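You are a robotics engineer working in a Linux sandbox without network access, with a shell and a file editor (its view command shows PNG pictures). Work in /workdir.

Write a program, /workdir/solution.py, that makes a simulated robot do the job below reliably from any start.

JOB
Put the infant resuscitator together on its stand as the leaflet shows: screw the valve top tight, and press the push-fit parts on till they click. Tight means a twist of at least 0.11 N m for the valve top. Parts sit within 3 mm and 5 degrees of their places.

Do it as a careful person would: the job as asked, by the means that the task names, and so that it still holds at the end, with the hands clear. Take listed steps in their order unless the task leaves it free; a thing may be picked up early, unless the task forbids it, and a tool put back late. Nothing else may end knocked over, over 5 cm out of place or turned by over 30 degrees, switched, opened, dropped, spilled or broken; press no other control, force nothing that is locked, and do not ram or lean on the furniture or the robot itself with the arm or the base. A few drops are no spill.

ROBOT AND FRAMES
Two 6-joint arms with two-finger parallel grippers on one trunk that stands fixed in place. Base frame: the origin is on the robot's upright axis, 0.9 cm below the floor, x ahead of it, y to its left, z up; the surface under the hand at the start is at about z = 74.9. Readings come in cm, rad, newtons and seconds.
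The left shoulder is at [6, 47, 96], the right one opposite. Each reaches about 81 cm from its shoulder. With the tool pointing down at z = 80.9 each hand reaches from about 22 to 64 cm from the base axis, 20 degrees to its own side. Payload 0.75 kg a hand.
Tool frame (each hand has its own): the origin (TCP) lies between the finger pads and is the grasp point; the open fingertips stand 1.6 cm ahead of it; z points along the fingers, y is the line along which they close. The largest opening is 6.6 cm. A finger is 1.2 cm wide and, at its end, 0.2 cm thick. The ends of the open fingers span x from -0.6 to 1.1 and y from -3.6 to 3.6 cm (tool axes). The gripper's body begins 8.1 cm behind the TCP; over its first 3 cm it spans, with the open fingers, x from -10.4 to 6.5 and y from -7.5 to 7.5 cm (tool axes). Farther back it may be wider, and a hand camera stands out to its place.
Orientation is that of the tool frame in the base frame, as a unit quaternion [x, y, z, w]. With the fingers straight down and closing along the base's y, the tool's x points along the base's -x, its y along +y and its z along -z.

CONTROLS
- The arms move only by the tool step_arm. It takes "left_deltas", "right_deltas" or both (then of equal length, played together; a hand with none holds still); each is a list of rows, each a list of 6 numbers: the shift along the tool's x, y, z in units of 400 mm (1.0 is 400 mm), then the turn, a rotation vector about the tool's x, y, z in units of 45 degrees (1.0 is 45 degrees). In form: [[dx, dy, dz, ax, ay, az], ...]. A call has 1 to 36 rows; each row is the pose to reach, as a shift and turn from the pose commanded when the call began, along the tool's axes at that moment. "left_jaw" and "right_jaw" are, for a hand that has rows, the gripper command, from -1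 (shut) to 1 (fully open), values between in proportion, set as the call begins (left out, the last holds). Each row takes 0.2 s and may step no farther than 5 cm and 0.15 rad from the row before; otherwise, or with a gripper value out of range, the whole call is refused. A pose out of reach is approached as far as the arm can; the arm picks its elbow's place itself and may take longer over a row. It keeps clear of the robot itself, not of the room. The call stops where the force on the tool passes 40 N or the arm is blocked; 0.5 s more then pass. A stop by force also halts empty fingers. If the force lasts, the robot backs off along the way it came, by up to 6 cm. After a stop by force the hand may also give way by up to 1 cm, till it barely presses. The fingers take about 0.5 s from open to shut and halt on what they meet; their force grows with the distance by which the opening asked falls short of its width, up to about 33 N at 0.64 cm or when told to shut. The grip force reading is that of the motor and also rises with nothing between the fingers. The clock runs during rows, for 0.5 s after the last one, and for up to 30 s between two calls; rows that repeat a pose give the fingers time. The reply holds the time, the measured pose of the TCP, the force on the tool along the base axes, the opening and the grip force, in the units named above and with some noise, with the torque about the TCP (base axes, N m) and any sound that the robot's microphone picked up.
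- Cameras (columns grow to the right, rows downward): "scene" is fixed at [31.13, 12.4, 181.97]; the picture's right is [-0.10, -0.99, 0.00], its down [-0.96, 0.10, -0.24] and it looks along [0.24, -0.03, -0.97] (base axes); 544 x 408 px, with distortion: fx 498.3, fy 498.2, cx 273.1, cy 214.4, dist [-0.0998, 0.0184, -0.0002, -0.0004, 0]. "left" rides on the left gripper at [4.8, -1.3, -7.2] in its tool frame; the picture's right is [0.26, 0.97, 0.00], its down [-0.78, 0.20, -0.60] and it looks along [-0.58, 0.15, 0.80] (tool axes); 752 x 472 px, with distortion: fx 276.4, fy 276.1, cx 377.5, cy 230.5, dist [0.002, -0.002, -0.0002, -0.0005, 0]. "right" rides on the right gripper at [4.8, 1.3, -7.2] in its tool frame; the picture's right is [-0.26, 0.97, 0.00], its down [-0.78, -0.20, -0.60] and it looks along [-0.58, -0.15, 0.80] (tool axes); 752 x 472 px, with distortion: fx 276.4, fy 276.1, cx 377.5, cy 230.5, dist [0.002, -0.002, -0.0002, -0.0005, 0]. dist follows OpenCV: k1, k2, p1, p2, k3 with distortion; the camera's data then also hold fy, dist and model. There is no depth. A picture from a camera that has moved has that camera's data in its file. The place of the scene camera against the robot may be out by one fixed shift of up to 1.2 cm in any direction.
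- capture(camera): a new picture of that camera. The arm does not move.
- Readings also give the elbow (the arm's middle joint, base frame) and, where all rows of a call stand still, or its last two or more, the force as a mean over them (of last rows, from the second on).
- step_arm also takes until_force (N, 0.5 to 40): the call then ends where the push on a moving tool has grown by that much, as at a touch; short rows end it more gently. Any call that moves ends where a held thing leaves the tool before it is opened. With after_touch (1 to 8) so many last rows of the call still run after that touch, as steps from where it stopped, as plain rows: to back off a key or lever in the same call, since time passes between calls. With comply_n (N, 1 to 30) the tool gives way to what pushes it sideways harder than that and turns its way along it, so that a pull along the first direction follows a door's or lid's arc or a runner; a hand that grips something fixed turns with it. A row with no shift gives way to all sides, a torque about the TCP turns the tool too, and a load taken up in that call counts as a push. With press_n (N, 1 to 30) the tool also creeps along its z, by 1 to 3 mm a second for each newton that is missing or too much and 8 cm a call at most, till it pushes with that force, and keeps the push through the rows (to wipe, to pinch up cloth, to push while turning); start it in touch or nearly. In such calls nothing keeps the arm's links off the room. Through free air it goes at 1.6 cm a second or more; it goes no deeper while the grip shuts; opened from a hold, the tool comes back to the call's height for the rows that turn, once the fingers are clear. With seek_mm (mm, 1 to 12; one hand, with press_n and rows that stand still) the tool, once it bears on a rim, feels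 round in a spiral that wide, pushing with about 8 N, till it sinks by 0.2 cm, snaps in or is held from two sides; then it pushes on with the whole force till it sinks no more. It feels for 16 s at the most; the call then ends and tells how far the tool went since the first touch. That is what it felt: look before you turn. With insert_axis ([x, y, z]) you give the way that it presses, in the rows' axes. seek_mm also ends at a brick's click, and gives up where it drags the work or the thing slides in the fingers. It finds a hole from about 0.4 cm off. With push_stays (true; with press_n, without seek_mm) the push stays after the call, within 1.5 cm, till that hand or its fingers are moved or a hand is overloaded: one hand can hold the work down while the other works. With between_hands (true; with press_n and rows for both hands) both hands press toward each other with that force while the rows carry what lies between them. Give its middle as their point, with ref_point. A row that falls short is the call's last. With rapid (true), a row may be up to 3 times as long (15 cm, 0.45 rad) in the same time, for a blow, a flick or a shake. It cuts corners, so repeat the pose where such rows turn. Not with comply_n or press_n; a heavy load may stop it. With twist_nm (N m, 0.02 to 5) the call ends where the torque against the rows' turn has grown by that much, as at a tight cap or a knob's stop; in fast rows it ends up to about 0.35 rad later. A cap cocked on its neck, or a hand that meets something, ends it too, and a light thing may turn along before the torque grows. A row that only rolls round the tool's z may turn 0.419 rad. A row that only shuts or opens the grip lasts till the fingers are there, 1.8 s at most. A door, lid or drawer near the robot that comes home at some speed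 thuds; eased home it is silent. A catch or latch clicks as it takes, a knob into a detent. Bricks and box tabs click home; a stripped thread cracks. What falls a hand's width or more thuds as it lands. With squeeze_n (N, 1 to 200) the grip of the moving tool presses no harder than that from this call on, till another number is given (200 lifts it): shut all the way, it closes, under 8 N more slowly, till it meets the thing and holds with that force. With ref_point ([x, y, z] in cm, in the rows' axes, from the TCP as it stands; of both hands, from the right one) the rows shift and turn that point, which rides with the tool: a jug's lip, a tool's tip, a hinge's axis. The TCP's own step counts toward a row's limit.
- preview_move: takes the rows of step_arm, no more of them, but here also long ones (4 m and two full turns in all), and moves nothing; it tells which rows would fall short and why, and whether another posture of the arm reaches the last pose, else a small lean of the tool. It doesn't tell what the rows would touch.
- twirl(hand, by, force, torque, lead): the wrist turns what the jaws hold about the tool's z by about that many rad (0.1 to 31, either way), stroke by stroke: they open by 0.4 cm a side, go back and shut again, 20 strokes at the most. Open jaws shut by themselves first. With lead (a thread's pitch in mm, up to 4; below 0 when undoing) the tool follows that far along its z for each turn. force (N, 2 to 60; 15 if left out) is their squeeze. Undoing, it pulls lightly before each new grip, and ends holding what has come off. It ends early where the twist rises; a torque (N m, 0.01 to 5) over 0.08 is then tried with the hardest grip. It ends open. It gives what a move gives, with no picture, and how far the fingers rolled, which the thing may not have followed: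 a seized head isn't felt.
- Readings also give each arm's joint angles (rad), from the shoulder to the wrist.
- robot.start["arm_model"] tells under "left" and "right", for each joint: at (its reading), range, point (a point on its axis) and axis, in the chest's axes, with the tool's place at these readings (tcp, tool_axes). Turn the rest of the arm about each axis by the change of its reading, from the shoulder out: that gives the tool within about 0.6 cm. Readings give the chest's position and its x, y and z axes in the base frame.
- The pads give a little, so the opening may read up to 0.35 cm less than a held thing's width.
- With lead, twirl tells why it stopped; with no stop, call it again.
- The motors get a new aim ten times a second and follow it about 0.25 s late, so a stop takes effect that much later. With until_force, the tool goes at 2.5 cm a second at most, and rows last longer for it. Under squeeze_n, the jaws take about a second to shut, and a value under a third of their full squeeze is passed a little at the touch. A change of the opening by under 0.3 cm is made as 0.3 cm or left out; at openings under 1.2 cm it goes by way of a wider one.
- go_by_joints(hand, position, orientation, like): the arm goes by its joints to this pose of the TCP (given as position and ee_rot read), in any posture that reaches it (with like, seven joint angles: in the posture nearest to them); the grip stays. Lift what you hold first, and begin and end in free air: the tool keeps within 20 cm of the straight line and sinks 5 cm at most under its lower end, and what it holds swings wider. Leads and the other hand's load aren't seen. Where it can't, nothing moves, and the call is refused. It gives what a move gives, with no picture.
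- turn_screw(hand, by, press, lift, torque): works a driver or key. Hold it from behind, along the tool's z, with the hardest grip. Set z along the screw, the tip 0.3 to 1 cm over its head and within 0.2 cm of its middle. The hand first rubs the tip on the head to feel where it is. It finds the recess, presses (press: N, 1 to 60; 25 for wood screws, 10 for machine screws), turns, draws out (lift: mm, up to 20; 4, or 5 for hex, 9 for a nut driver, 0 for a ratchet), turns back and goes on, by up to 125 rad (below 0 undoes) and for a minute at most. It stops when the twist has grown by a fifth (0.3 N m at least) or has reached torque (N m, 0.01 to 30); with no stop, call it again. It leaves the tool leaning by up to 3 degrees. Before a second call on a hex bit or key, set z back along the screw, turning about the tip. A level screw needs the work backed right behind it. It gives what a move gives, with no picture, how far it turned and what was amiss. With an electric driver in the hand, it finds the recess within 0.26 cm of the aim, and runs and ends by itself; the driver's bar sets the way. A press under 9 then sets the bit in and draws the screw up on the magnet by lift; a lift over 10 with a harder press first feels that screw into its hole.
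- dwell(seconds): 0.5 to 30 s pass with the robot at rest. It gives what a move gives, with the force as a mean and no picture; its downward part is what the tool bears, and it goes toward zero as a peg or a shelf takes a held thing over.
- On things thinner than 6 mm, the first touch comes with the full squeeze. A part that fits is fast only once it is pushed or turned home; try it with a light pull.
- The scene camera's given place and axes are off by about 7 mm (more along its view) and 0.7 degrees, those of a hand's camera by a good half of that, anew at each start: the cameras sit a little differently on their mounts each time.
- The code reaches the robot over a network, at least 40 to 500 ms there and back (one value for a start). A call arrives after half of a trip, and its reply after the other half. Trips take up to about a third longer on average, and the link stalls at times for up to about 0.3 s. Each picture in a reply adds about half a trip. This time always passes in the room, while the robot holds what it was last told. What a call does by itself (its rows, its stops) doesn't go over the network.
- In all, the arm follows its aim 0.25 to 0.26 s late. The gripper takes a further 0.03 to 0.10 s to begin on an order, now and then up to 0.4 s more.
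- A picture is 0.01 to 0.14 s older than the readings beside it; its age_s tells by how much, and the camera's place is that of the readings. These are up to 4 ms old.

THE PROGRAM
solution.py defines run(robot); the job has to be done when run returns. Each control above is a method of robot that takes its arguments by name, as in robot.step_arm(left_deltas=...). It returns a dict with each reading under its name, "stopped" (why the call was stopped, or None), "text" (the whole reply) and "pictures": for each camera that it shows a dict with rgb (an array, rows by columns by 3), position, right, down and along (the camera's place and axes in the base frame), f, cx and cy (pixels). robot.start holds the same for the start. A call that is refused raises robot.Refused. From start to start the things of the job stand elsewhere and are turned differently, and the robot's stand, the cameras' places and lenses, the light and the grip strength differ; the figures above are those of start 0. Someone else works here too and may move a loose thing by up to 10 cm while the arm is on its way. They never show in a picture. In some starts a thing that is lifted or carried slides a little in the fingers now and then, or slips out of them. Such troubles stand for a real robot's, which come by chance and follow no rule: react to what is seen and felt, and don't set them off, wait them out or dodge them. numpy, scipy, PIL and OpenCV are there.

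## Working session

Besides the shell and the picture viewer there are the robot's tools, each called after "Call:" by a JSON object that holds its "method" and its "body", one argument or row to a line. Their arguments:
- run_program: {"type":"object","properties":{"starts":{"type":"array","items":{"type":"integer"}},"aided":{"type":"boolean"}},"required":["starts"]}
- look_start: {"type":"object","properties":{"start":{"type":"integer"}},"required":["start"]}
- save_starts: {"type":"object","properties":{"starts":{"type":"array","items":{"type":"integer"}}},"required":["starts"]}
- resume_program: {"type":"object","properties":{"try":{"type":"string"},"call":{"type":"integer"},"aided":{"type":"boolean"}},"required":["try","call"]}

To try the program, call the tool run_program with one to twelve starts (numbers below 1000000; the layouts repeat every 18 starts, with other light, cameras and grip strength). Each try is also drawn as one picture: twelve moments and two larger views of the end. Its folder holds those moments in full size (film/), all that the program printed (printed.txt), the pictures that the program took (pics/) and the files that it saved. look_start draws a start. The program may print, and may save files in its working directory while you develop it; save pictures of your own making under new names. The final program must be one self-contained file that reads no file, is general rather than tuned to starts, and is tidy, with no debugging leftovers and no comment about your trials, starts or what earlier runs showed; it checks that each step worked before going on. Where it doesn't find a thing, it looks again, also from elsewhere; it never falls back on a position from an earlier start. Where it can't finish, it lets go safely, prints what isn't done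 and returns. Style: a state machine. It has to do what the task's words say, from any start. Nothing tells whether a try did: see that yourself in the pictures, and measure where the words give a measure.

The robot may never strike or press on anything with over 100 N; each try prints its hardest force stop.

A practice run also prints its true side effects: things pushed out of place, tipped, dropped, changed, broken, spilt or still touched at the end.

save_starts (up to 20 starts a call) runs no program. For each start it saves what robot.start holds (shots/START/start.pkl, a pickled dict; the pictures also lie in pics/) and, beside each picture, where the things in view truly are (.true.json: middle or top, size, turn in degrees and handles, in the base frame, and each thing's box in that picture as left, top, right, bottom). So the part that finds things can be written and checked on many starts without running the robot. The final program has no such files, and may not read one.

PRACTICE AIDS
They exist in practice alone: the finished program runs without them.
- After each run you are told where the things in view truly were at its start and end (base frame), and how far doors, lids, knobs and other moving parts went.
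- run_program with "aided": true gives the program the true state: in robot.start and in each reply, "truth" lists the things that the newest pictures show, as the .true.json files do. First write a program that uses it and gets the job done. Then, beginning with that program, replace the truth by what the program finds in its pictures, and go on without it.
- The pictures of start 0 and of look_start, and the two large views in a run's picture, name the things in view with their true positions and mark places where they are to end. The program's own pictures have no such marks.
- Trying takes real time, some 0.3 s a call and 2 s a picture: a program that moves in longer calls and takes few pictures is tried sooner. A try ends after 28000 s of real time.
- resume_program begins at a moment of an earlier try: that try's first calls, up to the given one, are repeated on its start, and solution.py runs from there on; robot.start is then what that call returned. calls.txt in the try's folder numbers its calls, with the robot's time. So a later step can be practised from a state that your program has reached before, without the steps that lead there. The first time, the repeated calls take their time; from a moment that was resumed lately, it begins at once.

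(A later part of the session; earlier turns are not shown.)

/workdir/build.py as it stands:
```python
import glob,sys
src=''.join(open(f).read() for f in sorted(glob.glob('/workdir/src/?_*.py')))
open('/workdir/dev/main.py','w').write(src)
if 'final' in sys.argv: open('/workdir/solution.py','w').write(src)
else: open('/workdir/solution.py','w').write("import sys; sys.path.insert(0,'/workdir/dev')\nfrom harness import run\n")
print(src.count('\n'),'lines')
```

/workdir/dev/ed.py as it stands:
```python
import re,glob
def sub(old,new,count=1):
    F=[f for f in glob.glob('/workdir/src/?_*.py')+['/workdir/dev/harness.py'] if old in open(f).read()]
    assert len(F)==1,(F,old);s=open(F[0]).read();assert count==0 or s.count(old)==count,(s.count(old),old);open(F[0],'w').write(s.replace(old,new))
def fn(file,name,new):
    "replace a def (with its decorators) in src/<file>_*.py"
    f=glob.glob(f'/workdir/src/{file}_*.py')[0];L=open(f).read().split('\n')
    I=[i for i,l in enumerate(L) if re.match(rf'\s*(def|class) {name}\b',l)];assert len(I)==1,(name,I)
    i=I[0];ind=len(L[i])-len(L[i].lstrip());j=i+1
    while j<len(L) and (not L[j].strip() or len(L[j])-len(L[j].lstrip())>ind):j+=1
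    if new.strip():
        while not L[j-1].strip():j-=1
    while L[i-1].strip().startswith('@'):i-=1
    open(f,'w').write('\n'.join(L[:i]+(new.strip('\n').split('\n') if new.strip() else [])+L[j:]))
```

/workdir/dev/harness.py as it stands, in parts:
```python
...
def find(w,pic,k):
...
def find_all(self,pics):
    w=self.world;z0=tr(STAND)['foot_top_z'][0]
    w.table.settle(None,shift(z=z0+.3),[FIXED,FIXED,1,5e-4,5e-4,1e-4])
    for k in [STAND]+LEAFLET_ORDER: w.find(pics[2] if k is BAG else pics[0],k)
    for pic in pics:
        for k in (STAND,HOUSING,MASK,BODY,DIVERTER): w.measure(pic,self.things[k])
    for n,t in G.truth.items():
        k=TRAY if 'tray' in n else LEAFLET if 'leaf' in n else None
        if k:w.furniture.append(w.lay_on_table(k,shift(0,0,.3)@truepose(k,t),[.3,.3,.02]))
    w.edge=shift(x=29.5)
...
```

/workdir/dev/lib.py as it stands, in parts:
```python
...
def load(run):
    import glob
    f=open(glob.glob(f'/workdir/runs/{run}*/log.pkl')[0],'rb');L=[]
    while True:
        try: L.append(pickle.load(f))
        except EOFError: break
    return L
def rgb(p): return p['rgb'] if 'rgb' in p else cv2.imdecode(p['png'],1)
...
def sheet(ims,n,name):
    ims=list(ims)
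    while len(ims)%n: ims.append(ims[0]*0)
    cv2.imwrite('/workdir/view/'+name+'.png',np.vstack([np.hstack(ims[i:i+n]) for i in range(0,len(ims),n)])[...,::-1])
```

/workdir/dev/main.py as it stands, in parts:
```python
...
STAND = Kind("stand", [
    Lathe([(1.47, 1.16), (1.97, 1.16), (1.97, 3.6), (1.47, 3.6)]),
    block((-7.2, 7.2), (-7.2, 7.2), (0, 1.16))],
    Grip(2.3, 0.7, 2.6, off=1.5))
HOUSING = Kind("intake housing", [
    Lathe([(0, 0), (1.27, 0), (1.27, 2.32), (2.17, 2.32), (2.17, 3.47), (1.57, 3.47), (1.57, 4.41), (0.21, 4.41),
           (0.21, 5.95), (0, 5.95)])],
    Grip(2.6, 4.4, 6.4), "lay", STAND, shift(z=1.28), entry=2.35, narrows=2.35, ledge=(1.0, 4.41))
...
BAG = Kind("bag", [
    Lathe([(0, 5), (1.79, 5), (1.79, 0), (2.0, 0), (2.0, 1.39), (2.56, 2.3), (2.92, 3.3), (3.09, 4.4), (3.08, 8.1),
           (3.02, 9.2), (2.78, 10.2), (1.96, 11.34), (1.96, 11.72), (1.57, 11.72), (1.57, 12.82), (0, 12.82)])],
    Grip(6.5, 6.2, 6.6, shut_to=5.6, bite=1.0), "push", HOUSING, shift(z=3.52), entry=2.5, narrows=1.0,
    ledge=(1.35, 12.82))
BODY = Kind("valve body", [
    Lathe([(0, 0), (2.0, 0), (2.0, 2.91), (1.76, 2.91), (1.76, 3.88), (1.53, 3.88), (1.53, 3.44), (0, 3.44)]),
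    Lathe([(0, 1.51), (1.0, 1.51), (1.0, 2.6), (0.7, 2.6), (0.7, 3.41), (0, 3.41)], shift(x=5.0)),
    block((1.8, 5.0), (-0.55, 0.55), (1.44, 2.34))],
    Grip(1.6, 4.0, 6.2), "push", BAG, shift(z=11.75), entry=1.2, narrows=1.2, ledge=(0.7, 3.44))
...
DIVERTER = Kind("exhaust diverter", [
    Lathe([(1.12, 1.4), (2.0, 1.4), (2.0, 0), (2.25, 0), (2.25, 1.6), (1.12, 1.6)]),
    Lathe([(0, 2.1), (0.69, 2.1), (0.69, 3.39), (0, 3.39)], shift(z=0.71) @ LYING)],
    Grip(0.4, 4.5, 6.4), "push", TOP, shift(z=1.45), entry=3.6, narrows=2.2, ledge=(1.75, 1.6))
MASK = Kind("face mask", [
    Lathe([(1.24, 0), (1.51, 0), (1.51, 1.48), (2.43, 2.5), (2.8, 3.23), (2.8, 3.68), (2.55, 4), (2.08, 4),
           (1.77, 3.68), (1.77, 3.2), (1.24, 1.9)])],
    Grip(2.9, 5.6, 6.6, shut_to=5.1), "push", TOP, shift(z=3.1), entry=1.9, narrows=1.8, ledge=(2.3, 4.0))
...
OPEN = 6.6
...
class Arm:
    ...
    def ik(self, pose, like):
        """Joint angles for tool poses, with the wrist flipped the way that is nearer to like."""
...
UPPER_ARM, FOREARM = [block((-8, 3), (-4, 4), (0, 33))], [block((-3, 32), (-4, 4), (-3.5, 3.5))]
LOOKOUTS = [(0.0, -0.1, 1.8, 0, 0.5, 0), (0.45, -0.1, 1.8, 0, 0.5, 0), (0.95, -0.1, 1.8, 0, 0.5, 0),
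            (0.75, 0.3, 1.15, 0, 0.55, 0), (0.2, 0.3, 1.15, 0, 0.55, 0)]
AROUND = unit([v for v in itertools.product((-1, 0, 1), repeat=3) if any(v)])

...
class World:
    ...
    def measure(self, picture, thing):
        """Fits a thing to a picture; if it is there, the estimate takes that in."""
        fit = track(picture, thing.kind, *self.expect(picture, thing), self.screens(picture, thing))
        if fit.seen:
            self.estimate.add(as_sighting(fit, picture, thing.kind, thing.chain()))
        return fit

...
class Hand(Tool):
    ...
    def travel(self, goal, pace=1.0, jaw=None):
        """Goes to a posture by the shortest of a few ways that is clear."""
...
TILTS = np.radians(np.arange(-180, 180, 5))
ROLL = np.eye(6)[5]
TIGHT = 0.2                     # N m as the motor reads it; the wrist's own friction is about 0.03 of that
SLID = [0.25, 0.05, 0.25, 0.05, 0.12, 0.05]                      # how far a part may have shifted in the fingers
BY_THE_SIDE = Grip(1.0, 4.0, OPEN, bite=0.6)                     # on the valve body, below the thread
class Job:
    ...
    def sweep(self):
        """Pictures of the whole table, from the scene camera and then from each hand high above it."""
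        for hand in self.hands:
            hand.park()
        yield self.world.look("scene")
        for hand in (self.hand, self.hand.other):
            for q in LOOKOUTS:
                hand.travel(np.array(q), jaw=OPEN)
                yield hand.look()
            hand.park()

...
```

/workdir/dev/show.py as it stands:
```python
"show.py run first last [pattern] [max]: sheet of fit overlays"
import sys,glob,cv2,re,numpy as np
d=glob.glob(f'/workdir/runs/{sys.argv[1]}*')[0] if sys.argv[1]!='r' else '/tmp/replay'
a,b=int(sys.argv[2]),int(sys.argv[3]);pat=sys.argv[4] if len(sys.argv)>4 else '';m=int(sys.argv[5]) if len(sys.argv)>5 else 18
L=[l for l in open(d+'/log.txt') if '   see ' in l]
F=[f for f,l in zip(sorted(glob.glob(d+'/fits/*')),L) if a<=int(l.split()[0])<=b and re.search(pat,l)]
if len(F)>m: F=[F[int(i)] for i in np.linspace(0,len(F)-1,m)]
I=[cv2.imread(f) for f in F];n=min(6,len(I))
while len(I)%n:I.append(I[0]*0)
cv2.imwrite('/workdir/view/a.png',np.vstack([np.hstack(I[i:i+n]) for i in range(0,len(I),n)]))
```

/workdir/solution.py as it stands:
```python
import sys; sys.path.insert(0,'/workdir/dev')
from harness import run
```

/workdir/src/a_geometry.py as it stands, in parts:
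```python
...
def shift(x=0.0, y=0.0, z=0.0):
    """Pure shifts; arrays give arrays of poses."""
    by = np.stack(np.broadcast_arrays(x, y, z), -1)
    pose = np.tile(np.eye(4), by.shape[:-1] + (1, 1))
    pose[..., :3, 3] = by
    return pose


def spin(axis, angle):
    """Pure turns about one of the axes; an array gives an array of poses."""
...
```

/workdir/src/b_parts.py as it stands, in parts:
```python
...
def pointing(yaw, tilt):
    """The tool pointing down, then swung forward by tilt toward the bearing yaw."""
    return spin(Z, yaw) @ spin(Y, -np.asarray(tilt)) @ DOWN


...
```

Call:
{"method": "run_program", "body": {
  "starts": [17],
  "aided": true
}}

```text
start 17: the program ran to its end; ended at 229 s after 75 calls; force stops 0; side effects: none; picture: runs/021_start17/film.png
truly, at the start (base frame, cm): resuscitator stand middle [57.4, -11.7, 75.0], turned -92.0 degrees; intake housing middle [46.4, 19.3, 77.0], turned -8.0 degrees; intake disc middle [47.1, 30.8, 74.6], turned 102.0 degrees; lip valve middle [52.9, -44.0, 74.5], turned -44.0 degrees; membrane ring middle [55.8, -33.9, 73.7], turned -116.0 degrees; resuscitator bag middle [58.4, 30.5, 77.1], turned -98.0 degrees; valve body middle [56.8, 17.1, 76.0], turned 93.0 degrees; valve top middle [34.3, -31.1, 76.5], turned -97.0 degrees; exhaust diverter middle [40.3, -24.1, 74.8], turned 81.0 degrees; face mask middle [41.5, -37.4, 76.0], turned -45.0 degrees; pressure limiter middle [39.8, -30.1, 75.0], turned 20.0 degrees; valve parts tray middle [39.8, -31.8, 73.9], turned -97.0 degrees; bag parts tray middle [54.6, 24.0, 73.9], turned -103.0 degrees
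truly, at the end (base frame, cm): resuscitator stand middle [57.4, -11.7, 75.0], turned -92.0 degrees; intake housing middle [46.4, 19.3, 77.0], turned -8.0 degrees; intake disc middle [47.1, 30.8, 74.6], turned 102.0 degrees; lip valve middle [52.9, -44.0, 74.5], turned -44.0 degrees; membrane ring middle [55.8, -33.9, 73.7], turned -116.0 degrees; resuscitator bag middle [58.4, 30.5, 77.1], turned -98.0 degrees; valve body middle [56.8, 17.1, 76.0], turned 93.0 degrees; valve top middle [34.3, -31.1, 76.5], turned -97.0 degrees; exhaust diverter middle [40.3, -24.1, 74.8], turned 81.0 degrees; face mask middle [41.5, -37.4, 76.0], turned -45.0 degrees; pressure limiter middle [39.8, -30.1, 75.0], turned 20.0 degrees; valve parts tray middle [39.8, -31.8, 73.9], turned -97.0 degrees; bag parts tray middle [54.6, 24.0, 73.9], turned -103.0 degrees; resuscitator leaflet middle [73.7, -39.0, 86.5], turned -109.0 degrees
pull_stand: the stand is no longer where it was
pull_stand: the stand is no longer where it was
pull_stand: the stand is no longer where it was
```

```bash
cd /workdir && ./lg 021 . 170 | tail -90
```

```text
0 STATE survey intake housing t 0 cpu 0
30    found stand [57.4, -11.7, 75.0] 0
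30    found intake housing [46.4, 19.3, 77.0] 0
30    found intake disc [47.1, 30.8, 74.6] 0
30    found bag [58.4, 30.5, 77.1] 90
30    found valve body [56.8, 17.1, 76.0] 0
30    found lip valve [52.9, -44.0, 74.5] 0
30    found valve top [34.3, -31.1, 76.5] 0
30    found membrane ring [55.8, -33.9, 73.7] 0
30    found exhaust diverter [40.3, -24.1, 74.8] 0
30    found face mask [41.5, -37.4, 76.0] 0
30    found pressure limiter [39.8, -30.1, 75.0] 90
30    see right stand q 0.61 sh 1.00 d 119 moved [ 0.33  0.07 -0.13] err [0.33 0.07 0.17] tilt 0.0/0
30    see right intake housing q 0.80 sh 1.00 d 111 moved [-0.18  0.13  0.07] err [-0.18  0.13  0.24] tilt 0.0/0
30    see right face mask q 0.68 sh 1.00 d 121 moved [ 0.33 -0.35 -0.03] err [ 0.33 -0.35  0.22] tilt 0.0/0
30    see right valve body q 0.74 sh 1.00 d 113 moved [-0.03  0.27  0.03] err [0.01 0.27 0.25] tilt 0.0/0
30    see right exhaust diverter q 0.86 sh 1.00 d 116 moved [ 0.2  -0.14 -0.05] err [ 0.22 -0.14  0.2 ] tilt 0.0/0
30    see right valve body q 0.52 sh 0.70 d 56 moved [-0.43  0.32 -0.2 ] err [-0.42  0.63  0.  ] tilt 0.0/0
30 STATE calibrate intake housing t 66 cpu 3
33    see left exhaust diverter q 0.72 sh 0.97 d 30 moved [ 0.05  0.04 -0.03] err [-0.02  0.11 -0.03] tilt 0.0/0
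33    see left stand q 0.73 sh 0.95 d 29 moved [ 0.06  0.05 -0.06] err [-0.01  0.46 -0.09] tilt 0.0/0
35    see left stand q 0.79 sh 1.00 d 30 moved [ 0.05 -0.06  0.27] err [0.04 0.41 0.17] tilt 0.0/0
37    see left stand q 0.76 sh 1.00 d 36 moved [ 0.03 -0.01  0.01] err [0.06 0.4  0.18] tilt 0.1/0
42    see right stand q 0.15 sh 0.97 d 27 moved [0. 0. 0.] err [0.06 0.4  0.18] tilt 0.1/0
44    see right stand q 0.16 sh 0.93 d 22 moved [0. 0. 0.] err [0.06 0.4  0.18] tilt 0.1/0
46    see right stand q 0.12 sh 0.85 d 20 moved [0. 0. 0.] err [0.06 0.4  0.18] tilt 0.1/0
48 STATE choose_spot intake housing t 130 cpu 6
48    dbg [ 57.47 -11.3 ] [38.47 -4.3 ] 60.71 53.64 399.36 6.23
48 STATE pull_stand intake housing t 130 cpu 6
51    see right stand q 0.12 sh 0.84 d 15 moved [0. 0. 0.] err [0.06 0.4  0.18] tilt 0.1/0
51 PRINT pull_stand: the stand is no longer where it was
51 STATE recover intake housing t 140 cpu 6
58    see left stand q 0.80 sh 0.93 d 27 moved [ 0.03 -0.02 -0.05] err [0.1  0.38 0.13] tilt 0.1/0
60 STATE choose_spot intake housing t 174 cpu 7
60    dbg [ 57.5  -11.32] [38.5  -4.32] 60.74 53.64 400.83 6.24
60 STATE pull_stand intake housing t 174 cpu 7
63    see right stand q 0.12 sh 0.84 d 15 moved [0. 0. 0.] err [0.1  0.38 0.13] tilt 0.1/0
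63 PRINT pull_stand: the stand is no longer where it was
63 STATE recover intake housing t 185 cpu 7
70    see left stand q 0.77 sh 0.94 d 27 moved [ 0.01 -0.01 -0.02] err [0.11 0.37 0.11] tilt 0.1/0
72 STATE choose_spot intake housing t 219 cpu 7
72    dbg [ 57.51 -11.33] [38.51 -4.33] 60.76 53.65 401.39 6.25
72 STATE pull_stand intake housing t 219 cpu 7
75    see right stand q 0.12 sh 0.84 d 15 moved [0. 0. 0.] err [0.11 0.37 0.11] tilt 0.1/0
75 PRINT pull_stand: the stand is no longer where it was
75 STATE recover intake housing t 229 cpu 8
75 END cpu 8
```

```bash
cd /workdir && python dev/show.py 021 30 75 "" 18 && cat dev/lib.py | head -110
```

```text
import numpy as np, pickle, cv2, os, time
from scipy.spatial.transform import Rotation as Rot
np.set_printoptions(precision=2,suppress=True,linewidth=200)
DOWN=np.diag([-1.,1.,-1.])
def Rx(a): return Rot.from_euler('x',a,degrees=True).as_matrix()
def Ry(a): return Rot.from_euler('y',a,degrees=True).as_matrix()
def Rz(a): return Rot.from_euler('z',a,degrees=True).as_matrix()
def rexp(w): return cv2.Rodrigues(np.asarray(w,float))[0]
def rlog(R): return Rot.from_matrix(R).as_rotvec()
def tool(yaw,tilt=0): return Rz(yaw)@Ry(-tilt)@DOWN
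class Rec:
    "records all calls"
    def __init__(s,robot):
        s._r=robot;s.start=robot.start;s.Refused=robot.Refused;s.n=0
        s.f=open('log.pkl','wb');s._log('start',{},robot.start)
    def _log(s,name,kw,o):
        o=dict(o);P={}
        for c,p in o.get('pictures',{}).items():
            p=dict(p);p['png']=cv2.imencode('.png',p.pop('rgb'))[1];P[c]=p
        o['pictures']=P
        pickle.dump((s.n,name,kw,o),s.f);s.f.flush();s.n+=1
    def __getattr__(s,name):
        fn=getattr(s._r,name)
        def call(**kw):
            o=fn(**kw);s._log(name,kw,o);return o
        return call
    def note(s,**kw):
        pickle.dump((s.n,'note',kw,{}),s.f);s.f.flush()
def load(run):
    import glob
    f=open(glob.glob(f'/workdir/runs/{run}*/log.pkl')[0],'rb');L=[]
    while True:
        try: L.append(pickle.load(f))
        except EOFError: break
    return L
def rgb(p): return p['rgb'] if 'rgb' in p else cv2.imdecode(p['png'],1)
class Kin:
    def __init__(s,m,chest):
        k=[0,1,3,4,5,6]
        s.at=np.array(m['at'])[k];s.rng=np.array(m['range'])[k];s.pt=np.array(m['point'])[k]+chest
        s.ax=np.array(m['axis'])[k];s.ax/=np.linalg.norm(s.ax,axis=1)[:,None]
        s.tcp=np.array(m['tcp'])+chest;s.R0=Rot.from_matrix(np.array(m['tool_axes']).T).as_matrix()
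    def fk(s,q,jac=False):
        R=np.eye(3);t=np.zeros(3);A=[];P=[]
        for i in range(6):
            A.append(R@s.ax[i]);P.append(R@s.pt[i]+t)
            Ri=rexp(s.ax[i]*(q[i]-s.at[i]));t=t+R@(s.pt[i]-Ri@s.pt[i]);R=R@Ri
        p=R@s.tcp+t
        if jac:
            A=np.array(A);return p,R@s.R0,np.vstack([np.cross(A,p-np.array(P)).T,A.T])
        return p,R@s.R0
    def ik(s,p,R,q):
        q=np.array(q,float)
        for i in range(60):
            p0,R0,J=s.fk(q,True);e=np.r_[p-p0,20*rlog(R@R0.T)];J[3:]*=20
            if np.abs(e).max()<1e-4:break
            d=np.linalg.solve(J.T@J+1e-2*np.eye(6),J.T@e);q+=d*min(1,0.3/np.abs(d).max())
        return q,np.abs(e).max()
def joints(o,h): return np.array(o[h+'_joint angles'])[[0,1,3,4,5,6]]
def pose(o,h): return np.array(o[h+'_position']),Rot.from_quat(o[h+'_ee_rot']).as_matrix()
class Arm:
    def __init__(s,robot,h):
        s.r=robot;s.h=h;s.last=robot.start
        s.p,s.R=pose(robot.start,h)
        s.k=Kin(robot.start['arm_model'][h],np.array([0,0,96.]))
    def go(s,p,R=None,jaw=None,hold=0,v=3,quiet=False,**kw):
        if R is None:R=s.R
        if not s.ok(p,R):
            print('unreachable',p);return None
        d=s.R.T@(np.array(p)-s.p);w=rlog(s.R.T@R)
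        n=int(max(1,np.ceil(np.linalg.norm(d)/v),np.ceil(np.linalg.norm(w)/0.12)))
        rows=[list(d*min(1,k/n)/40)+list(w*min(1,k/n)/(np.pi/4)) for k in range(1,n+1+hold)]
        a={s.h+'_deltas':rows}
        if jaw is not None:a[s.h+'_jaw']=jaw
        s.r.note(hand=s.h,p=np.array(p,float),R=R)
        o=s.r.step_arm(**a,**kw);s.last=o
        s.p=np.array(p,float);s.R=R
        pm,Rm=pose(o,s.h)
        if not quiet or o['stopped']:print(s.r.n-1,s.h,'cmd',s.p,'err',pm-s.p,np.degrees(rlog(Rm@R.T)),o['stopped'],o[s.h+'_ft_force'],o[s.h+'_finger_gap'],[ (k,v) for k,v in o.items() if 'sound' in k or 'hear' in k])
        return o
    def ok(s,p,R):
        q=joints(s.last,s.h);w=rlog(s.R.T@R)
        for t in np.linspace(0,1,12)[1:]:
            q0=q;q,e=s.k.ik(s.p+(np.array(p)-s.p)*t,s.R@rexp(w*t),q)
            if e>1e-2 or (q<s.k.rng[:,0]+.1).any() or (q>s.k.rng[:,1]-.1).any() or q[2]<0.4 or np.abs(q-q0).max()>0.8:return False
        return True
    def see(s): return s.r.capture(camera=s.h)
    def view(s,target,R,dist,off=(0,0)):
        "put target at dist along a ray a bit above the fingertips"
        sg=1 if s.h=='right' else -1
        c=np.array([4.8,1.3*sg,-7.2]);d=np.array([-0.25+off[0],-0.1*sg+off[1],1.]);d/=np.linalg.norm(d)
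        if s.go(np.array(target)-R@(c+d*dist),R,hold=1,quiet=True): return s.see()
def truth(o): return {t['name']:t for t in o.get('truth',[])}
def camR(p): return Rot.from_matrix(np.array([p['right'],p['down'],p['along']]).T).as_matrix()
def proj(p,X,R=None,c=None):
    R=camR(p) if R is None else R;c=p['position'] if c is None else c
    Y=(np.asarray(X,float)-c)@R;x=Y[...,0]/Y[...,2];y=Y[...,1]/Y[...,2];k1,k2,p1,p2,k3=p['dist'];r2=x*x+y*y;g=1+k1*r2+k2*r2*r2
    return np.stack([p['f']*(x*g+2*p1*x*y+p2*(r2+2*x*x))+p['cx'],p['fy']*(y*g+p1*(r2+2*y*y)+2*p2*x*y)+p['cy']],-1)
def crop(im,c,h,size):
    s=size/(2*h);M=np.array([[s,0,size/2-c[0]*s],[0,s,size/2-c[1]*s]]);return cv2.warpAffine(im,M,(size,size),flags=cv2.INTER_CUBIC),M
def sheet(ims,n,name):
    ims=list(ims)
    while len(ims)%n: ims.append(ims[0]*0)
    cv2.imwrite('/workdir/view/'+name+'.png',np.vstack([np.hstack(ims[i:i+n]) for i in range(0,len(ims),n)])[...,::-1])
```

View /workdir/view/a.png

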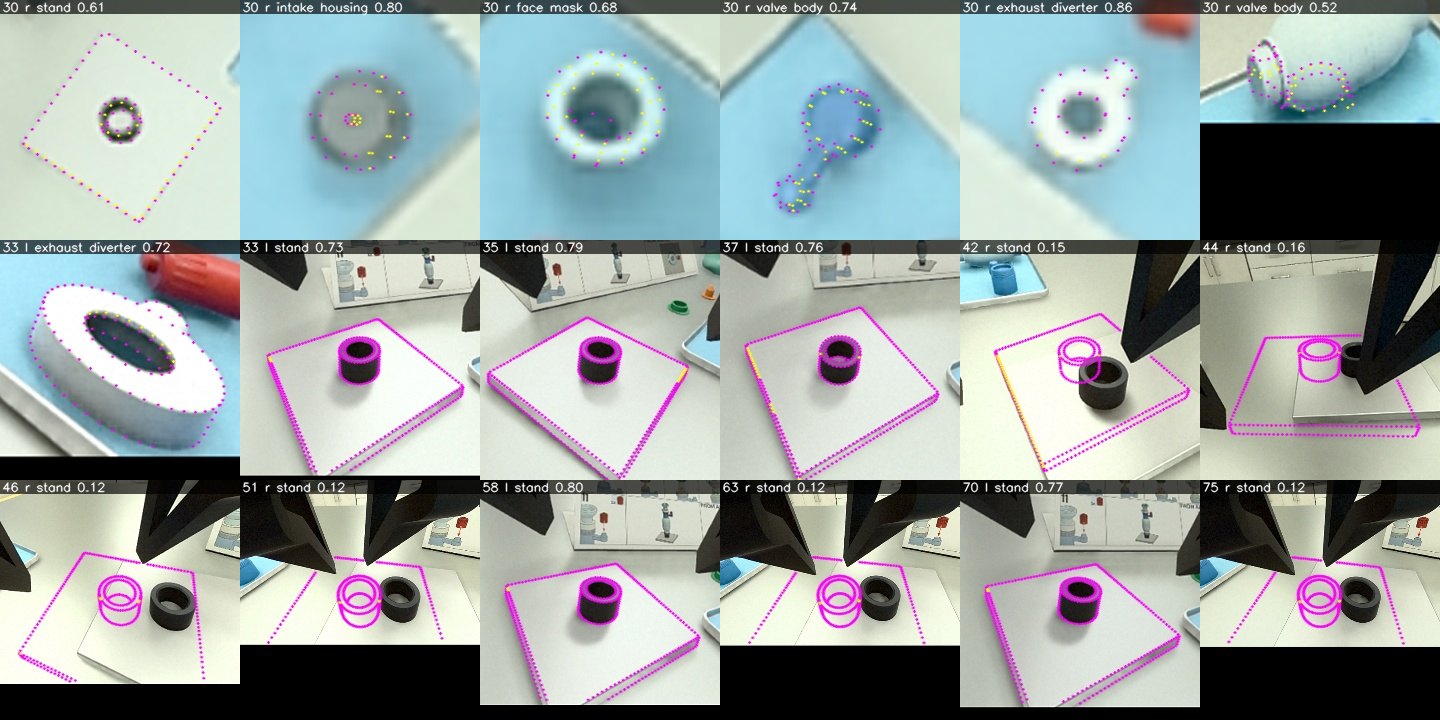

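```bash
cd /workdir/dev && python -c "
import lib,cv2,numpy as np
L=lib.load('021')
ims=[]
for n,name,kw,o in L[:31]:
    if name=='capture':
        for c,p in o['pictures'].items():
            if c!='scene':
                im=cv2.resize(lib.rgb(p),(470,295))[::-1,::-1].copy();cv2.putText(im,'%d %s'%(n,c),(5,20),0,.6,(255,0,0),2);ims.append(im)
                print(n,c,np.round(p['position']),np.round(p['along'],2))
lib.sheet(ims,3,'a')
"
```

```text
2 left [ 30.   4. 109.] [ 0.57  0.16 -0.81]
6 right [ 30. -21. 115.] [ 0.56 -0.16 -0.81]
10 left [ 46.  46. 111.] [ 0.99  0.15 -0.01]
12 left [ 43.  63. 111.] [ 0.82  0.57 -0.01]
14 left [ 30.  79. 111.] [ 0.45  0.89 -0.01]
16 left [ 46.  83. 117.] [0.6  0.78 0.19]
18 left [ 59.  57. 116.] [0.92 0.34 0.18]
21 right [ 46. -46. 111.] [ 0.99 -0.15 -0.01]
23 right [ 42. -29. 111.] [ 0.96  0.29 -0.01]
25 right [ 28. -14. 111.] [ 0.7   0.72 -0.01]
27 right [ 45.  -9. 117.] [0.81 0.55 0.18]
29 right [ 59. -35. 117.] [0.98 0.04 0.18]
```

View /workdir/view/a.png

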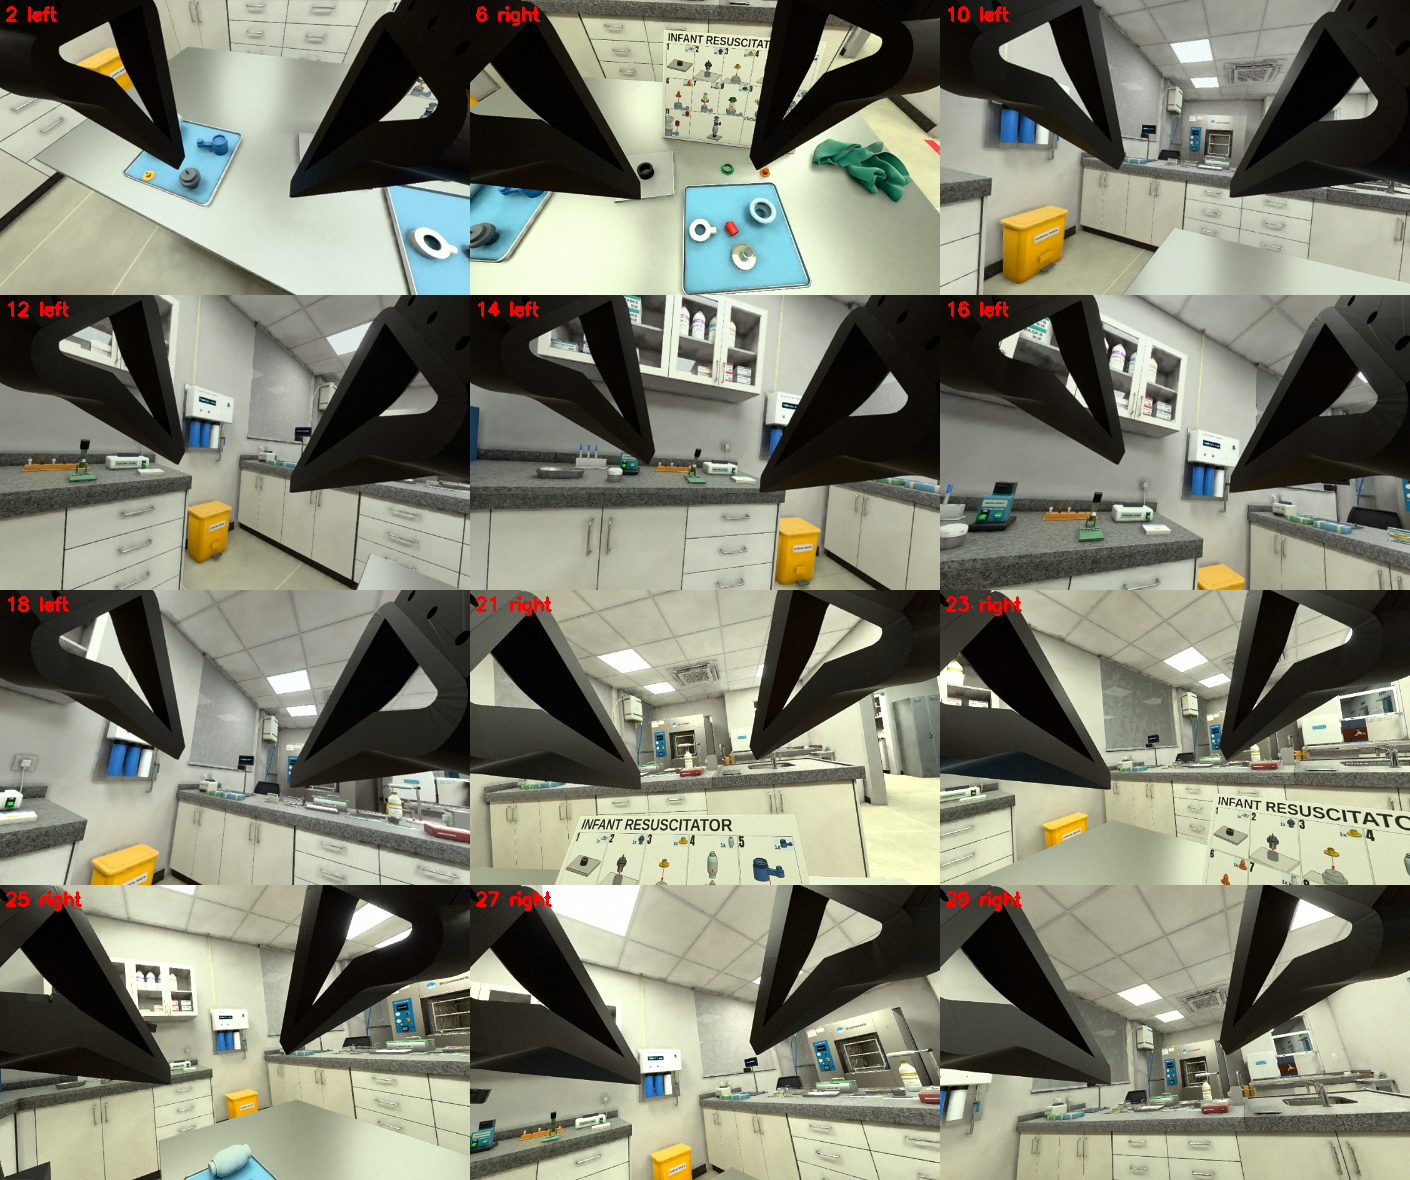

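```bash
cd /workdir/dev && python - <<'E'
from ed import *
sub('''LOOKOUTS = [(0.0, -0.1, 1.8, 0, 0.5, 0), (0.45, -0.1, 1.8, 0, 0.5, 0), (0.95, -0.1, 1.8, 0, 0.5, 0),
            (0.75, 0.3, 1.15, 0, 0.55, 0), (0.2, 0.3, 1.15, 0, 0.55, 0)]
''','')
sub('''ROLL = np.eye(6)[5]
''','''ROLL = np.eye(6)[5]
LOOKOUTS = [(0.1, 27, -0.15), (0.8, 32, -0.15), (0.7, 46, 0.0), (0.1, 46, 0.0)]     # bearing inward, reach, tilt
''')
sub('''            for q in LOOKOUTS:
                hand.travel(np.array(q), jaw=OPEN)
''','''            for inward, reach, tilt in LOOKOUTS:
                pose = shift(*hand.arm.shoulder) @ spin(Z, -hand.outward * inward) @ shift(reach, 0, 13) @ pointing(0, tilt)
                hand.travel(hand.arm.ik(pose, hand.rest), jaw=OPEN)
''')
sub('''    for pic in pics:
        for k in (STAND,HOUSING,MASK,BODY,DIVERTER): w.measure(pic,self.things[k])
''','''    for k in (STAND,HOUSING,MASK,BODY,DIVERTER): w.measure(pics[0],self.things[k])
''')
sub("w.find(pics[2] if k is BAG else pics[0],k)","w.find(pics[0],k)")
E
cd .. && python build.py
```

```text
1808 lines
```

Call:
{"method": "run_program", "body": {
  "starts": [17],
  "aided": true
}}

```text
start 17: the program ran to its end; ended at 1518 s after 790 calls; force stops 0; side effects: none; picture: runs/022_start17/film.png
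truly, at the start (base frame, cm): resuscitator stand middle [57.4, -11.7, 75.0], turned -92.0 degrees; intake housing middle [46.4, 19.3, 77.0], turned -8.0 degrees; intake disc middle [47.1, 30.8, 74.6], turned 102.0 degrees; lip valve middle [52.9, -44.0, 74.5], turned -44.0 degrees; membrane ring middle [55.8, -33.9, 73.7], turned -116.0 degrees; resuscitator bag middle [58.4, 30.5, 77.1], turned -98.0 degrees; valve body middle [56.8, 17.1, 76.0], turned 93.0 degrees; valve top middle [34.3, -31.1, 76.5], turned -97.0 degrees; exhaust diverter middle [40.3, -24.1, 74.8], turned 81.0 degrees; face mask middle [41.5, -37.4, 76.0], turned -45.0 degrees; pressure limiter middle [39.8, -30.1, 75.0], turned 20.0 degrees; valve parts tray middle [39.8, -31.8, 73.9], turned -97.0 degrees; bag parts tray middle [54.6, 24.0, 73.9], turned -103.0 degrees
truly, at the end (base frame, cm): resuscitator stand middle [38.5, -3.6, 75.0], turned -79.0 degrees; intake housing middle [38.5, -3.5, 77.5], turned -31.0 degrees; intake disc middle [42.7, 10.1, 73.8], turned 54.0 degrees; resuscitator bag middle [38.5, -3.5, 84.5], turned 39.0 degrees; valve body middle [36.5, -3.8, 91.8], turned -171.0 degrees; valve top middle [38.5, -3.5, 95.3], turned -164.0 degrees; exhaust diverter middle [39.0, -3.4, 95.1], turned -172.0 degrees; face mask middle [38.5, -3.5, 97.9], turned 72.0 degrees; pressure limiter middle [33.5, -4.3, 93.8], turned -112.0 degrees; valve parts tray middle [39.8, -31.8, 73.9], turned -97.0 degrees; theatre towel middle [50.8, -70.9, 75.4], its own corners [[48.3, -72.3, 73.3], [42.8, -79.9, 76.4], [52.3, -78.6, 77.0], [56.9, -64.6, 73.3]], 19% lying open; bag parts tray middle [54.6, 24.0, 73.9], turned -103.0 degrees
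The resuscitator is put together.
```

```bash
cd /workdir && ./lg 022 'STATE|CHECK|!!|PRINT|press|tight|askew' 190 | sed 's/ cpu.*//' | awk '{ if ($2=="STATE") printf "%s:%s ", $1,$3; else print "\n" $0 }'
```

```text
0:survey 
26    found pressure limiter [39.8, -30.1, 75.0] 90
26:calibrate 43:choose_spot 43:pull_stand 72:choose_spot 72:approach 74:pick 84:carry 87:align 94:insert 119:release 122:check 
124    dbg CHECK intake housing True False [ 0.05 -0.01  0.02] 0.55 0.0 intake housing [38.5, -3.6, 77.5] yaw -30 tilt 0
124:approach 128:pick 143:carry 147:align 156:insert 184:release 187:check 
189    dbg CHECK intake disc True False [-0.03  0.11  0.15] 0.5 0.0 intake disc [42.7, 10.1, 73.8] yaw 54 tilt 0
189:approach 193:pick 204:carry 208:align 215:insert 238:push 
245   !! ['heard: snap']

245    dbg press 17.93 [-0.   -0.07  0.03] [5.5, -6.0, 21.0]
245:release 248:check 
250    dbg CHECK bag True True [-0.01  0.04  0.06] 0.45 -0.0 bag [38.5, -3.6, 84.5] yaw 41 tilt 0
250:approach 254:pick 269:carry 273:align 280:insert 296:push 
304    dbg press 16.94 [-0.02  0.2  -0.03] [1.3, -6.0, 11.2]
304:release 307:check 
309    dbg CHECK valve body True False [-0.06 -0.05  0.06] 0.3 2.02 valve body [36.5, -3.9, 91.9] yaw -168 tilt 0
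309:press_home 
331   !! ['heard: snap']

331    dbg press 28 [-0.3   0.27 -0.18] [-0.2, -0.1, 17.4]
333:check 
335    dbg CHECK valve body True True [-0.03 -0.01  0.07] 0.16 1.74 valve body [36.5, -3.9, 91.8] yaw -168 tilt 0
335:approach 339:pick 354:carry 356:align 363:insert 373:release 376:check 
378    dbg CHECK lip valve True False [-0.01  0.02 -0.02] 0.75 -0.0 lip valve [38.4, -3.5, 94.5] yaw 0 tilt 0
378:approach 
381    see right pressure limiter q 0.81 sh 0.64 d 23 moved [0.52 0.38 0.  ] err [ 0.53  0.38 -0.19] tilt 90.1/90
381:pick 391:carry 393:align 400:insert 414:steady 
417    dbg press 6 [-0.    0.05  0.47] [-3.4, -4.0, 7.9]
419:hold_body 429:screw 459:screw 488:screw 514:screw 
544    dbg tight 2.7 0.24 0.18
544:let_go 547:release 550:check 
552    dbg CHECK valve top True True [0.08 0.02 0.05] 1.1 0.01 valve top [38.5, -3.5, 95.3] yaw -160 tilt 0
552:approach 556:pick 571:carry 573:align 580:insert 594:release 597:check 
599    dbg CHECK membrane ring True False [0.05 0.05 0.09] 0.5 -0.0 membrane ring [38.6, -3.6, 94.8] yaw -72 tilt 0
599:approach 
602    see right pressure limiter q 0.84 sh 0.85 d 19 moved [0.26 0.08 0.  ] err [ 0.92  0.46 -0.3 ] tilt 90.1/90
602:pick 611:carry 614:align 621:insert 646:push 
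654    dbg press 17.0 [0.05 0.02 0.05] [3.1, 3.8, 23.5]
654:release 657:check 
659    dbg CHECK exhaust diverter True False [ 0.04 -0.    0.11] 0.35 -4.0 exhaust diverter [39.1, -3.4, 95.2] yaw -168 tilt 0
659:press_home 
672   !! ['heard: snap']

672    dbg press 22 [ 0.01 -0.01 -0.04] [1.3, 1.8, 24.6]
674:check 
676    dbg CHECK exhaust diverter True True [ 0.01 -0.01  0.1 ] 0.26 -1.79 exhaust diverter [39.1, -3.4, 95.1] yaw -168 tilt 0
676:approach 
678    see right pressure limiter q 0.79 sh 1.00 d 20 moved [ 0.12 -0.18 -0.  ] err [ 0.9   0.56 -0.39] tilt 90.1/90
678:pick 689:carry 692:align 699:insert 722:push 
729   !! ['heard: snap']

729    dbg press 17.33 [ 0.05 -0.04  0.04] [-0.6, -1.3, 20.7]
729:release 732:check 
734    dbg CHECK face mask True True [-0.01 -0.03  0.02] 0.62 0.0 face mask [38.5, -3.5, 97.9] yaw 76 tilt 0
734:approach 
737    see right pressure limiter q 0.82 sh 1.00 d 17 moved [-0.01  0.04 -0.  ] err [ 0.9   0.58 -0.39] tilt 90.1/90
737:pick 
739    see right pressure limiter q 0.78 sh 1.00 d 14 moved [ 0.01 -0.02 -0.  ] err [ 0.91  0.57 -0.39] tilt 90.1/90

741    see right pressure limiter q 0.73 sh 1.00 d 11 moved [ 0.02 -0.01 -0.  ] err [ 0.93  0.56 -0.4 ] tilt 90.1/90

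748    see right pressure limiter q 0.78 sh 0.82 d 9 moved [-0.06 -0.02 -0.06] err [ 0.94  0.55 -0.34] tilt 91.0/90
748:carry 752:align 
753    see right pressure limiter q 0.73 sh 0.82 d 9 moved [0.01 0.03 0.  ] err [ 0.45  0.49 -0.3 ] tilt 0.2/1

755    see left pressure limiter q 0.66 sh 0.80 d 14 moved [-0.01  0.01  0.08] err [ 0.43  0.5  -0.22] tilt 0.2/1

756    see right pressure limiter q 0.72 sh 0.82 d 9 moved [ 0.    0.01 -0.  ] err [ 0.42  0.49 -0.26] tilt 0.2/1

758    see left pressure limiter q 0.70 sh 0.79 d 15 moved [-0.02 -0.   -0.02] err [ 0.41  0.56 -0.24] tilt 1.2/1

759    see right pressure limiter q 0.71 sh 0.82 d 9 moved [ 0.  0. -0.] err [ 0.41  0.57 -0.25] tilt 1.1/1
759:insert 
767    see right pressure limiter q 0.74 sh 0.49 d 9 moved [-0.02 -0.04 -0.07] err [ 0.42  0.48 -0.43] tilt 1.5/1

768    see left pressure limiter q 0.74 sh 0.81 d 15 moved [0.03 0.03 0.09] err [ 0.45  0.51 -0.34] tilt 1.5/1

769    see right pressure limiter q 0.70 sh 0.58 d 9 moved [ 0.   -0.01 -0.  ] err [ 0.44  0.5  -0.35] tilt 1.5/1

774    see right pressure limiter q 0.84 sh 0.41 d 9 moved [-0.03 -0.04 -0.05] err [ 0.42  0.47 -0.34] tilt 0.5/2

775    see left pressure limiter q 0.71 sh 0.80 d 15 moved [0.03 0.05 0.08] err [ 0.46  0.52 -0.26] tilt 1.0/2

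776    see right pressure limiter q 0.68 sh 0.56 d 9 moved [-0.    0.01  0.01] err [ 0.45  0.52 -0.27] tilt 0.8/2
776:push 
781   !! ['heard: snap']

781    dbg press 13.0 [-0.11  0.05  0.02] [0.9, 2.3, 10.9]
781:release 784:check 
785    see left pressure limiter q 0.77 sh 1.00 d 15 moved [0.02 0.04 0.09] err [ 0.43  0.5  -0.23] tilt 2.4/0

786    see right pressure limiter q 0.66 sh 1.00 d 13 moved [-0. -0.  0.] err [ 0.42  0.5  -0.23] tilt 1.9/0

786    dbg CHECK pressure limiter True True [-0.   -0.03  0.09] 1.58 0.01 pressure limiter [33.5, -4.3, 93.8] yaw -112 tilt 0
786:square_up 
788    dbg askew -1.16 valve body [36.5, -3.8, 91.8] yaw -171 tilt 0 stand [38.5, -3.6, 75.0] yaw -79 tilt 0
788:finish 
790 PRINT The resuscitator is put together.
```

```bash
cd /workdir && awk '$1>=124 && $1<=189' runs/022*/log.txt | grep -v -E 'see \w+ (stand|bag|valve)' | cut -c1-150 | sed 's/ q \[.*//' ; python dev/show.py 022 124 189 "disc" 18
```

```text
124    see left intake housing q 0.77 sh 0.94 d 16 moved [ 0.06  0.05 -0.04] err [0.46 0.48 0.2 ] tilt 0.4/0
124    dbg CHECK intake housing True False [ 0.05 -0.01  0.02] 0.55 0.0 intake housing [38.5, -3.6, 77.5] yaw -30 tilt 0
124 STATE approach intake disc t 272 cpu 14
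128    see left intake disc q 0.83 sh 1.00 d 18 moved [ 0.02  0.14 -0.01] err [0.12 0.72 0.19] tilt 0.0/0
128 STATE pick intake disc t 289 cpu 15
128    dbg hold 1.53 15.0 [-0.42  0.53  1.92  0.27  0.47 -0.72]
130    see left intake disc q 0.79 sh 1.00 d 15 moved [-0.01 -0.   -0.01] err [0.18 0.65 0.21] tilt 0.0/0
131    line left miss [ 0.1  -0.1   0.13]
132    see left intake disc q 0.83 sh 1.00 d 12 moved [-0.   -0.01 -0.01] err [0.18 0.65 0.2 ] tilt 0.0/0
134    line left miss [-0.23 -0.04 -0.09]
138    jaw left (0.9, 6) gap 0.92 force 0.7
139    jaw left (0.9,) gap 0.92 force 1.2
140    line left miss [-0.09  0.12 -0.14]
141    see left intake disc q 0.41 sh 0.59 d 11 moved [0. 0. 0.] err [0.17 0.67 0.25] tilt 0.3/0
142    see left intake disc q 0.43 sh 0.59 d 11 moved [0. 0. 0.] err [0.17 0.67 0.25] tilt 0.3/0
143    see left intake disc q 0.46 sh 0.58 d 11 moved [ 0.22 -0.11 -0.12] err [0.39 0.57 0.13] tilt 15.2/0
143 STATE carry intake disc t 314 cpu 16
147 STATE align intake disc t 335 cpu 17
148    see left intake disc q 0.23 sh 0.36 d 11 moved [0. 0. 0.] err [ -3.75 -13.43   9.35] tilt 0.7/0
149    see left intake disc q 0.25 sh 0.33 d 11 moved [0. 0. 0.] err [ -3.75 -13.43   9.35] tilt 0.7/0
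150    see left intake disc q 0.46 sh 1.00 d 12 moved [-0.09  1.03 -2.12] err [ -3.84 -12.4    7.23] tilt 3.2/0
151    see right intake housing q 0.72 sh 0.84 d 20 moved [ 0.   -0.04  0.  ] err [0.46 0.44 0.23] tilt 0.7/0
152    see right intake housing q 0.73 sh 0.84 d 20 moved [-0.01 -0.01  0.01] err [0.45 0.43 0.24] tilt 0.8/0
152    see right intake disc q 0.31 sh 0.95 d 19 moved [0. 0. 0.] err [ -3.85 -12.43   7.19] tilt 3.1/0
153    see left intake housing q 0.82 sh 0.58 d 17 moved [-0.01  0.   -0.  ] err [0.44 0.44 0.21] tilt 0.7/0
153    see left intake disc q 0.46 sh 1.00 d 12 moved [-0.01 -0.01 -0.02] err [ -3.85 -12.39   7.09] tilt 3.1/0
154    line left miss [ 0.06  0.07 -0.3 ]
155    see right intake housing q 0.73 sh 0.85 d 20 moved [-0. -0.  0.] err [0.44 0.43 0.23] tilt 0.8/0
155    see right intake disc q 0.43 sh 1.00 d 18 moved [0. 0. 0.] err [ -3.74 -13.22   7.94] tilt 1.0/0
156    see left intake housing q 0.76 sh 0.76 d 17 moved [-0.    0.01 -0.01] err [0.43 0.44 0.21] tilt 0.6/0
156    see left intake disc q 0.11 sh 1.00 d 12 moved [0. 0. 0.] err [ -3.75 -13.24   7.94] tilt 1.0/0
156 STATE insert intake disc t 339 cpu 19
159    line left miss [ 0.07 -0.09  0.03]
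159    dbg lower 0 [ 0.1  -0.08  1.66] 0.9 -3.3
164    line left miss [-0.04  0.07  0.09]
164    dbg lower 0 [-0.05  0.06  1.45] 0.9 2.2
166    line left miss [-0.    0.05  0.26]
166    dbg lower 1 [-0.01  0.05  1.41] 0.9 1.0
167    line left miss [ 0.07 -0.06  0.37]
167    dbg lower 2 [ 0.08 -0.05  1.36] 0.9 3.3
168    line left miss [ 0.07 -0.07  0.34]
168    dbg lower 0 [ 0.1  -0.07  1.15] 0.9 3.8
170    line left miss [0.11 0.08 0.17]
170    dbg lower 0 [0.09 0.11 1.07] 0.9 1.9
171    see left intake disc q 0.20 sh 1.00 d 12 moved [0. 0. 0.] err [ -3.68 -13.19   7.08] tilt 0.9/0
172    see left intake disc q 0.44 sh 1.00 d 12 moved [0. 0. 0.] err [ -3.68 -13.19   7.08] tilt 0.9/0
173    see left intake disc q 0.47 sh 1.00 d 12 moved [-0.08  0.56 -0.38] err [ -3.76 -12.63   6.71] tilt 0.3/0
174    see right intake housing q 0.75 sh 0.84 d 20 moved [-0.01 -0.01  0.01] err [0.42 0.43 0.24] tilt 0.8/0
174    see right intake disc q 0.31 sh 0.95 d 19 moved [0. 0. 0.] err [ -3.76 -12.63   6.72] tilt 0.3/0
175    see left intake housing q 0.80 sh 0.68 d 17 moved [ 0.01  0.02 -0.01] err [0.43 0.45 0.23] tilt 0.7/0
175    see left intake disc q 0.47 sh 1.00 d 12 moved [-0.  0. -0.] err [ -3.8  -12.64   6.71] tilt 0.3/0
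175    dbg seen [-0.12  0.61  0.67] 0.96
177    line left miss [0.04 0.02 0.27]
177    dbg lower 0 [0.05 0.03 0.34] 0.9 0.9
178    line left miss [ 0.1  -0.27  0.52]
178    dbg lower 1 [ 0.18 -0.26  0.41] 0.9 1.9
179    line left miss [ 0.04 -0.21  0.29]
179    dbg lower 0 [ 0.11 -0.21  0.06] 0.9 2.7
180    see left intake disc q 0.26 sh 0.98 d 12 moved [0. 0. 0.] err [ -3.72 -13.49   6.09] tilt 0.9/0
181    see left intake disc q 0.44 sh 1.00 d 11 moved [0. 0. 0.] err [ -3.72 -13.49   6.09] tilt 0.9/0
182    see left intake disc q 0.49 sh 1.00 d 11 moved [-0.2   0.89  0.8 ] err [ -3.91 -12.6    6.89] tilt 2.4/0
183    see right intake housing q 0.76 sh 0.84 d 20 moved [-0.01 -0.02  0.  ] err [0.42 0.43 0.25] tilt 0.9/0
183    see right intake disc q 0.31 sh 0.95 d 19 moved [0. 0. 0.] err [ -3.92 -12.6    6.92] tilt 2.4/0
184    see left intake housing q 0.78 sh 0.63 d 16 moved [ 0.01  0.01 -0.01] err [0.42 0.44 0.24] tilt 0.7/0
184    see left intake disc q 0.49 sh 1.00 d 11 moved [-0.    0.01  0.01] err [ -3.87 -12.58   6.94] tilt 2.4/0
184    dbg seen [-0.2  0.7  0.9] 1.84
184 STATE release intake disc t 370 cpu 21
186    jaw left (3.6,) gap 3.61 force 0.1
187    line left miss [ 0.08 -0.01 -0.06]
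187 STATE check intake disc t 378 cpu 21
188    see right intake housing q 0.79 sh 0.72 d 20 moved [-0.01 -0.03 -0.  ] err [0.42 0.42 0.26] tilt 0.8/0
188    see right intake disc q 0.36 sh 0.83 d 19 moved [0. 0. 0.] err [ -3.79 -13.3    6.06] tilt 0.8/0
189    see left intake housing q 0.74 sh 0.88 d 20 moved [ 0.02  0.02 -0.02] err [0.43 0.43 0.25] tilt 0.5/0
189    see left intake disc q 0.50 sh 1.00 d 16 moved [-0.01  0.12  0.14] err [ -3.79 -13.16   6.2 ] tilt 0.2/0
189    dbg CHECK intake disc True False [-0.03  0.11  0.15] 0.5 0.0 intake disc [42.7, 10.1, 73.8] yaw 54 tilt 0
189 STATE approach bag t 378 cpu 22
```

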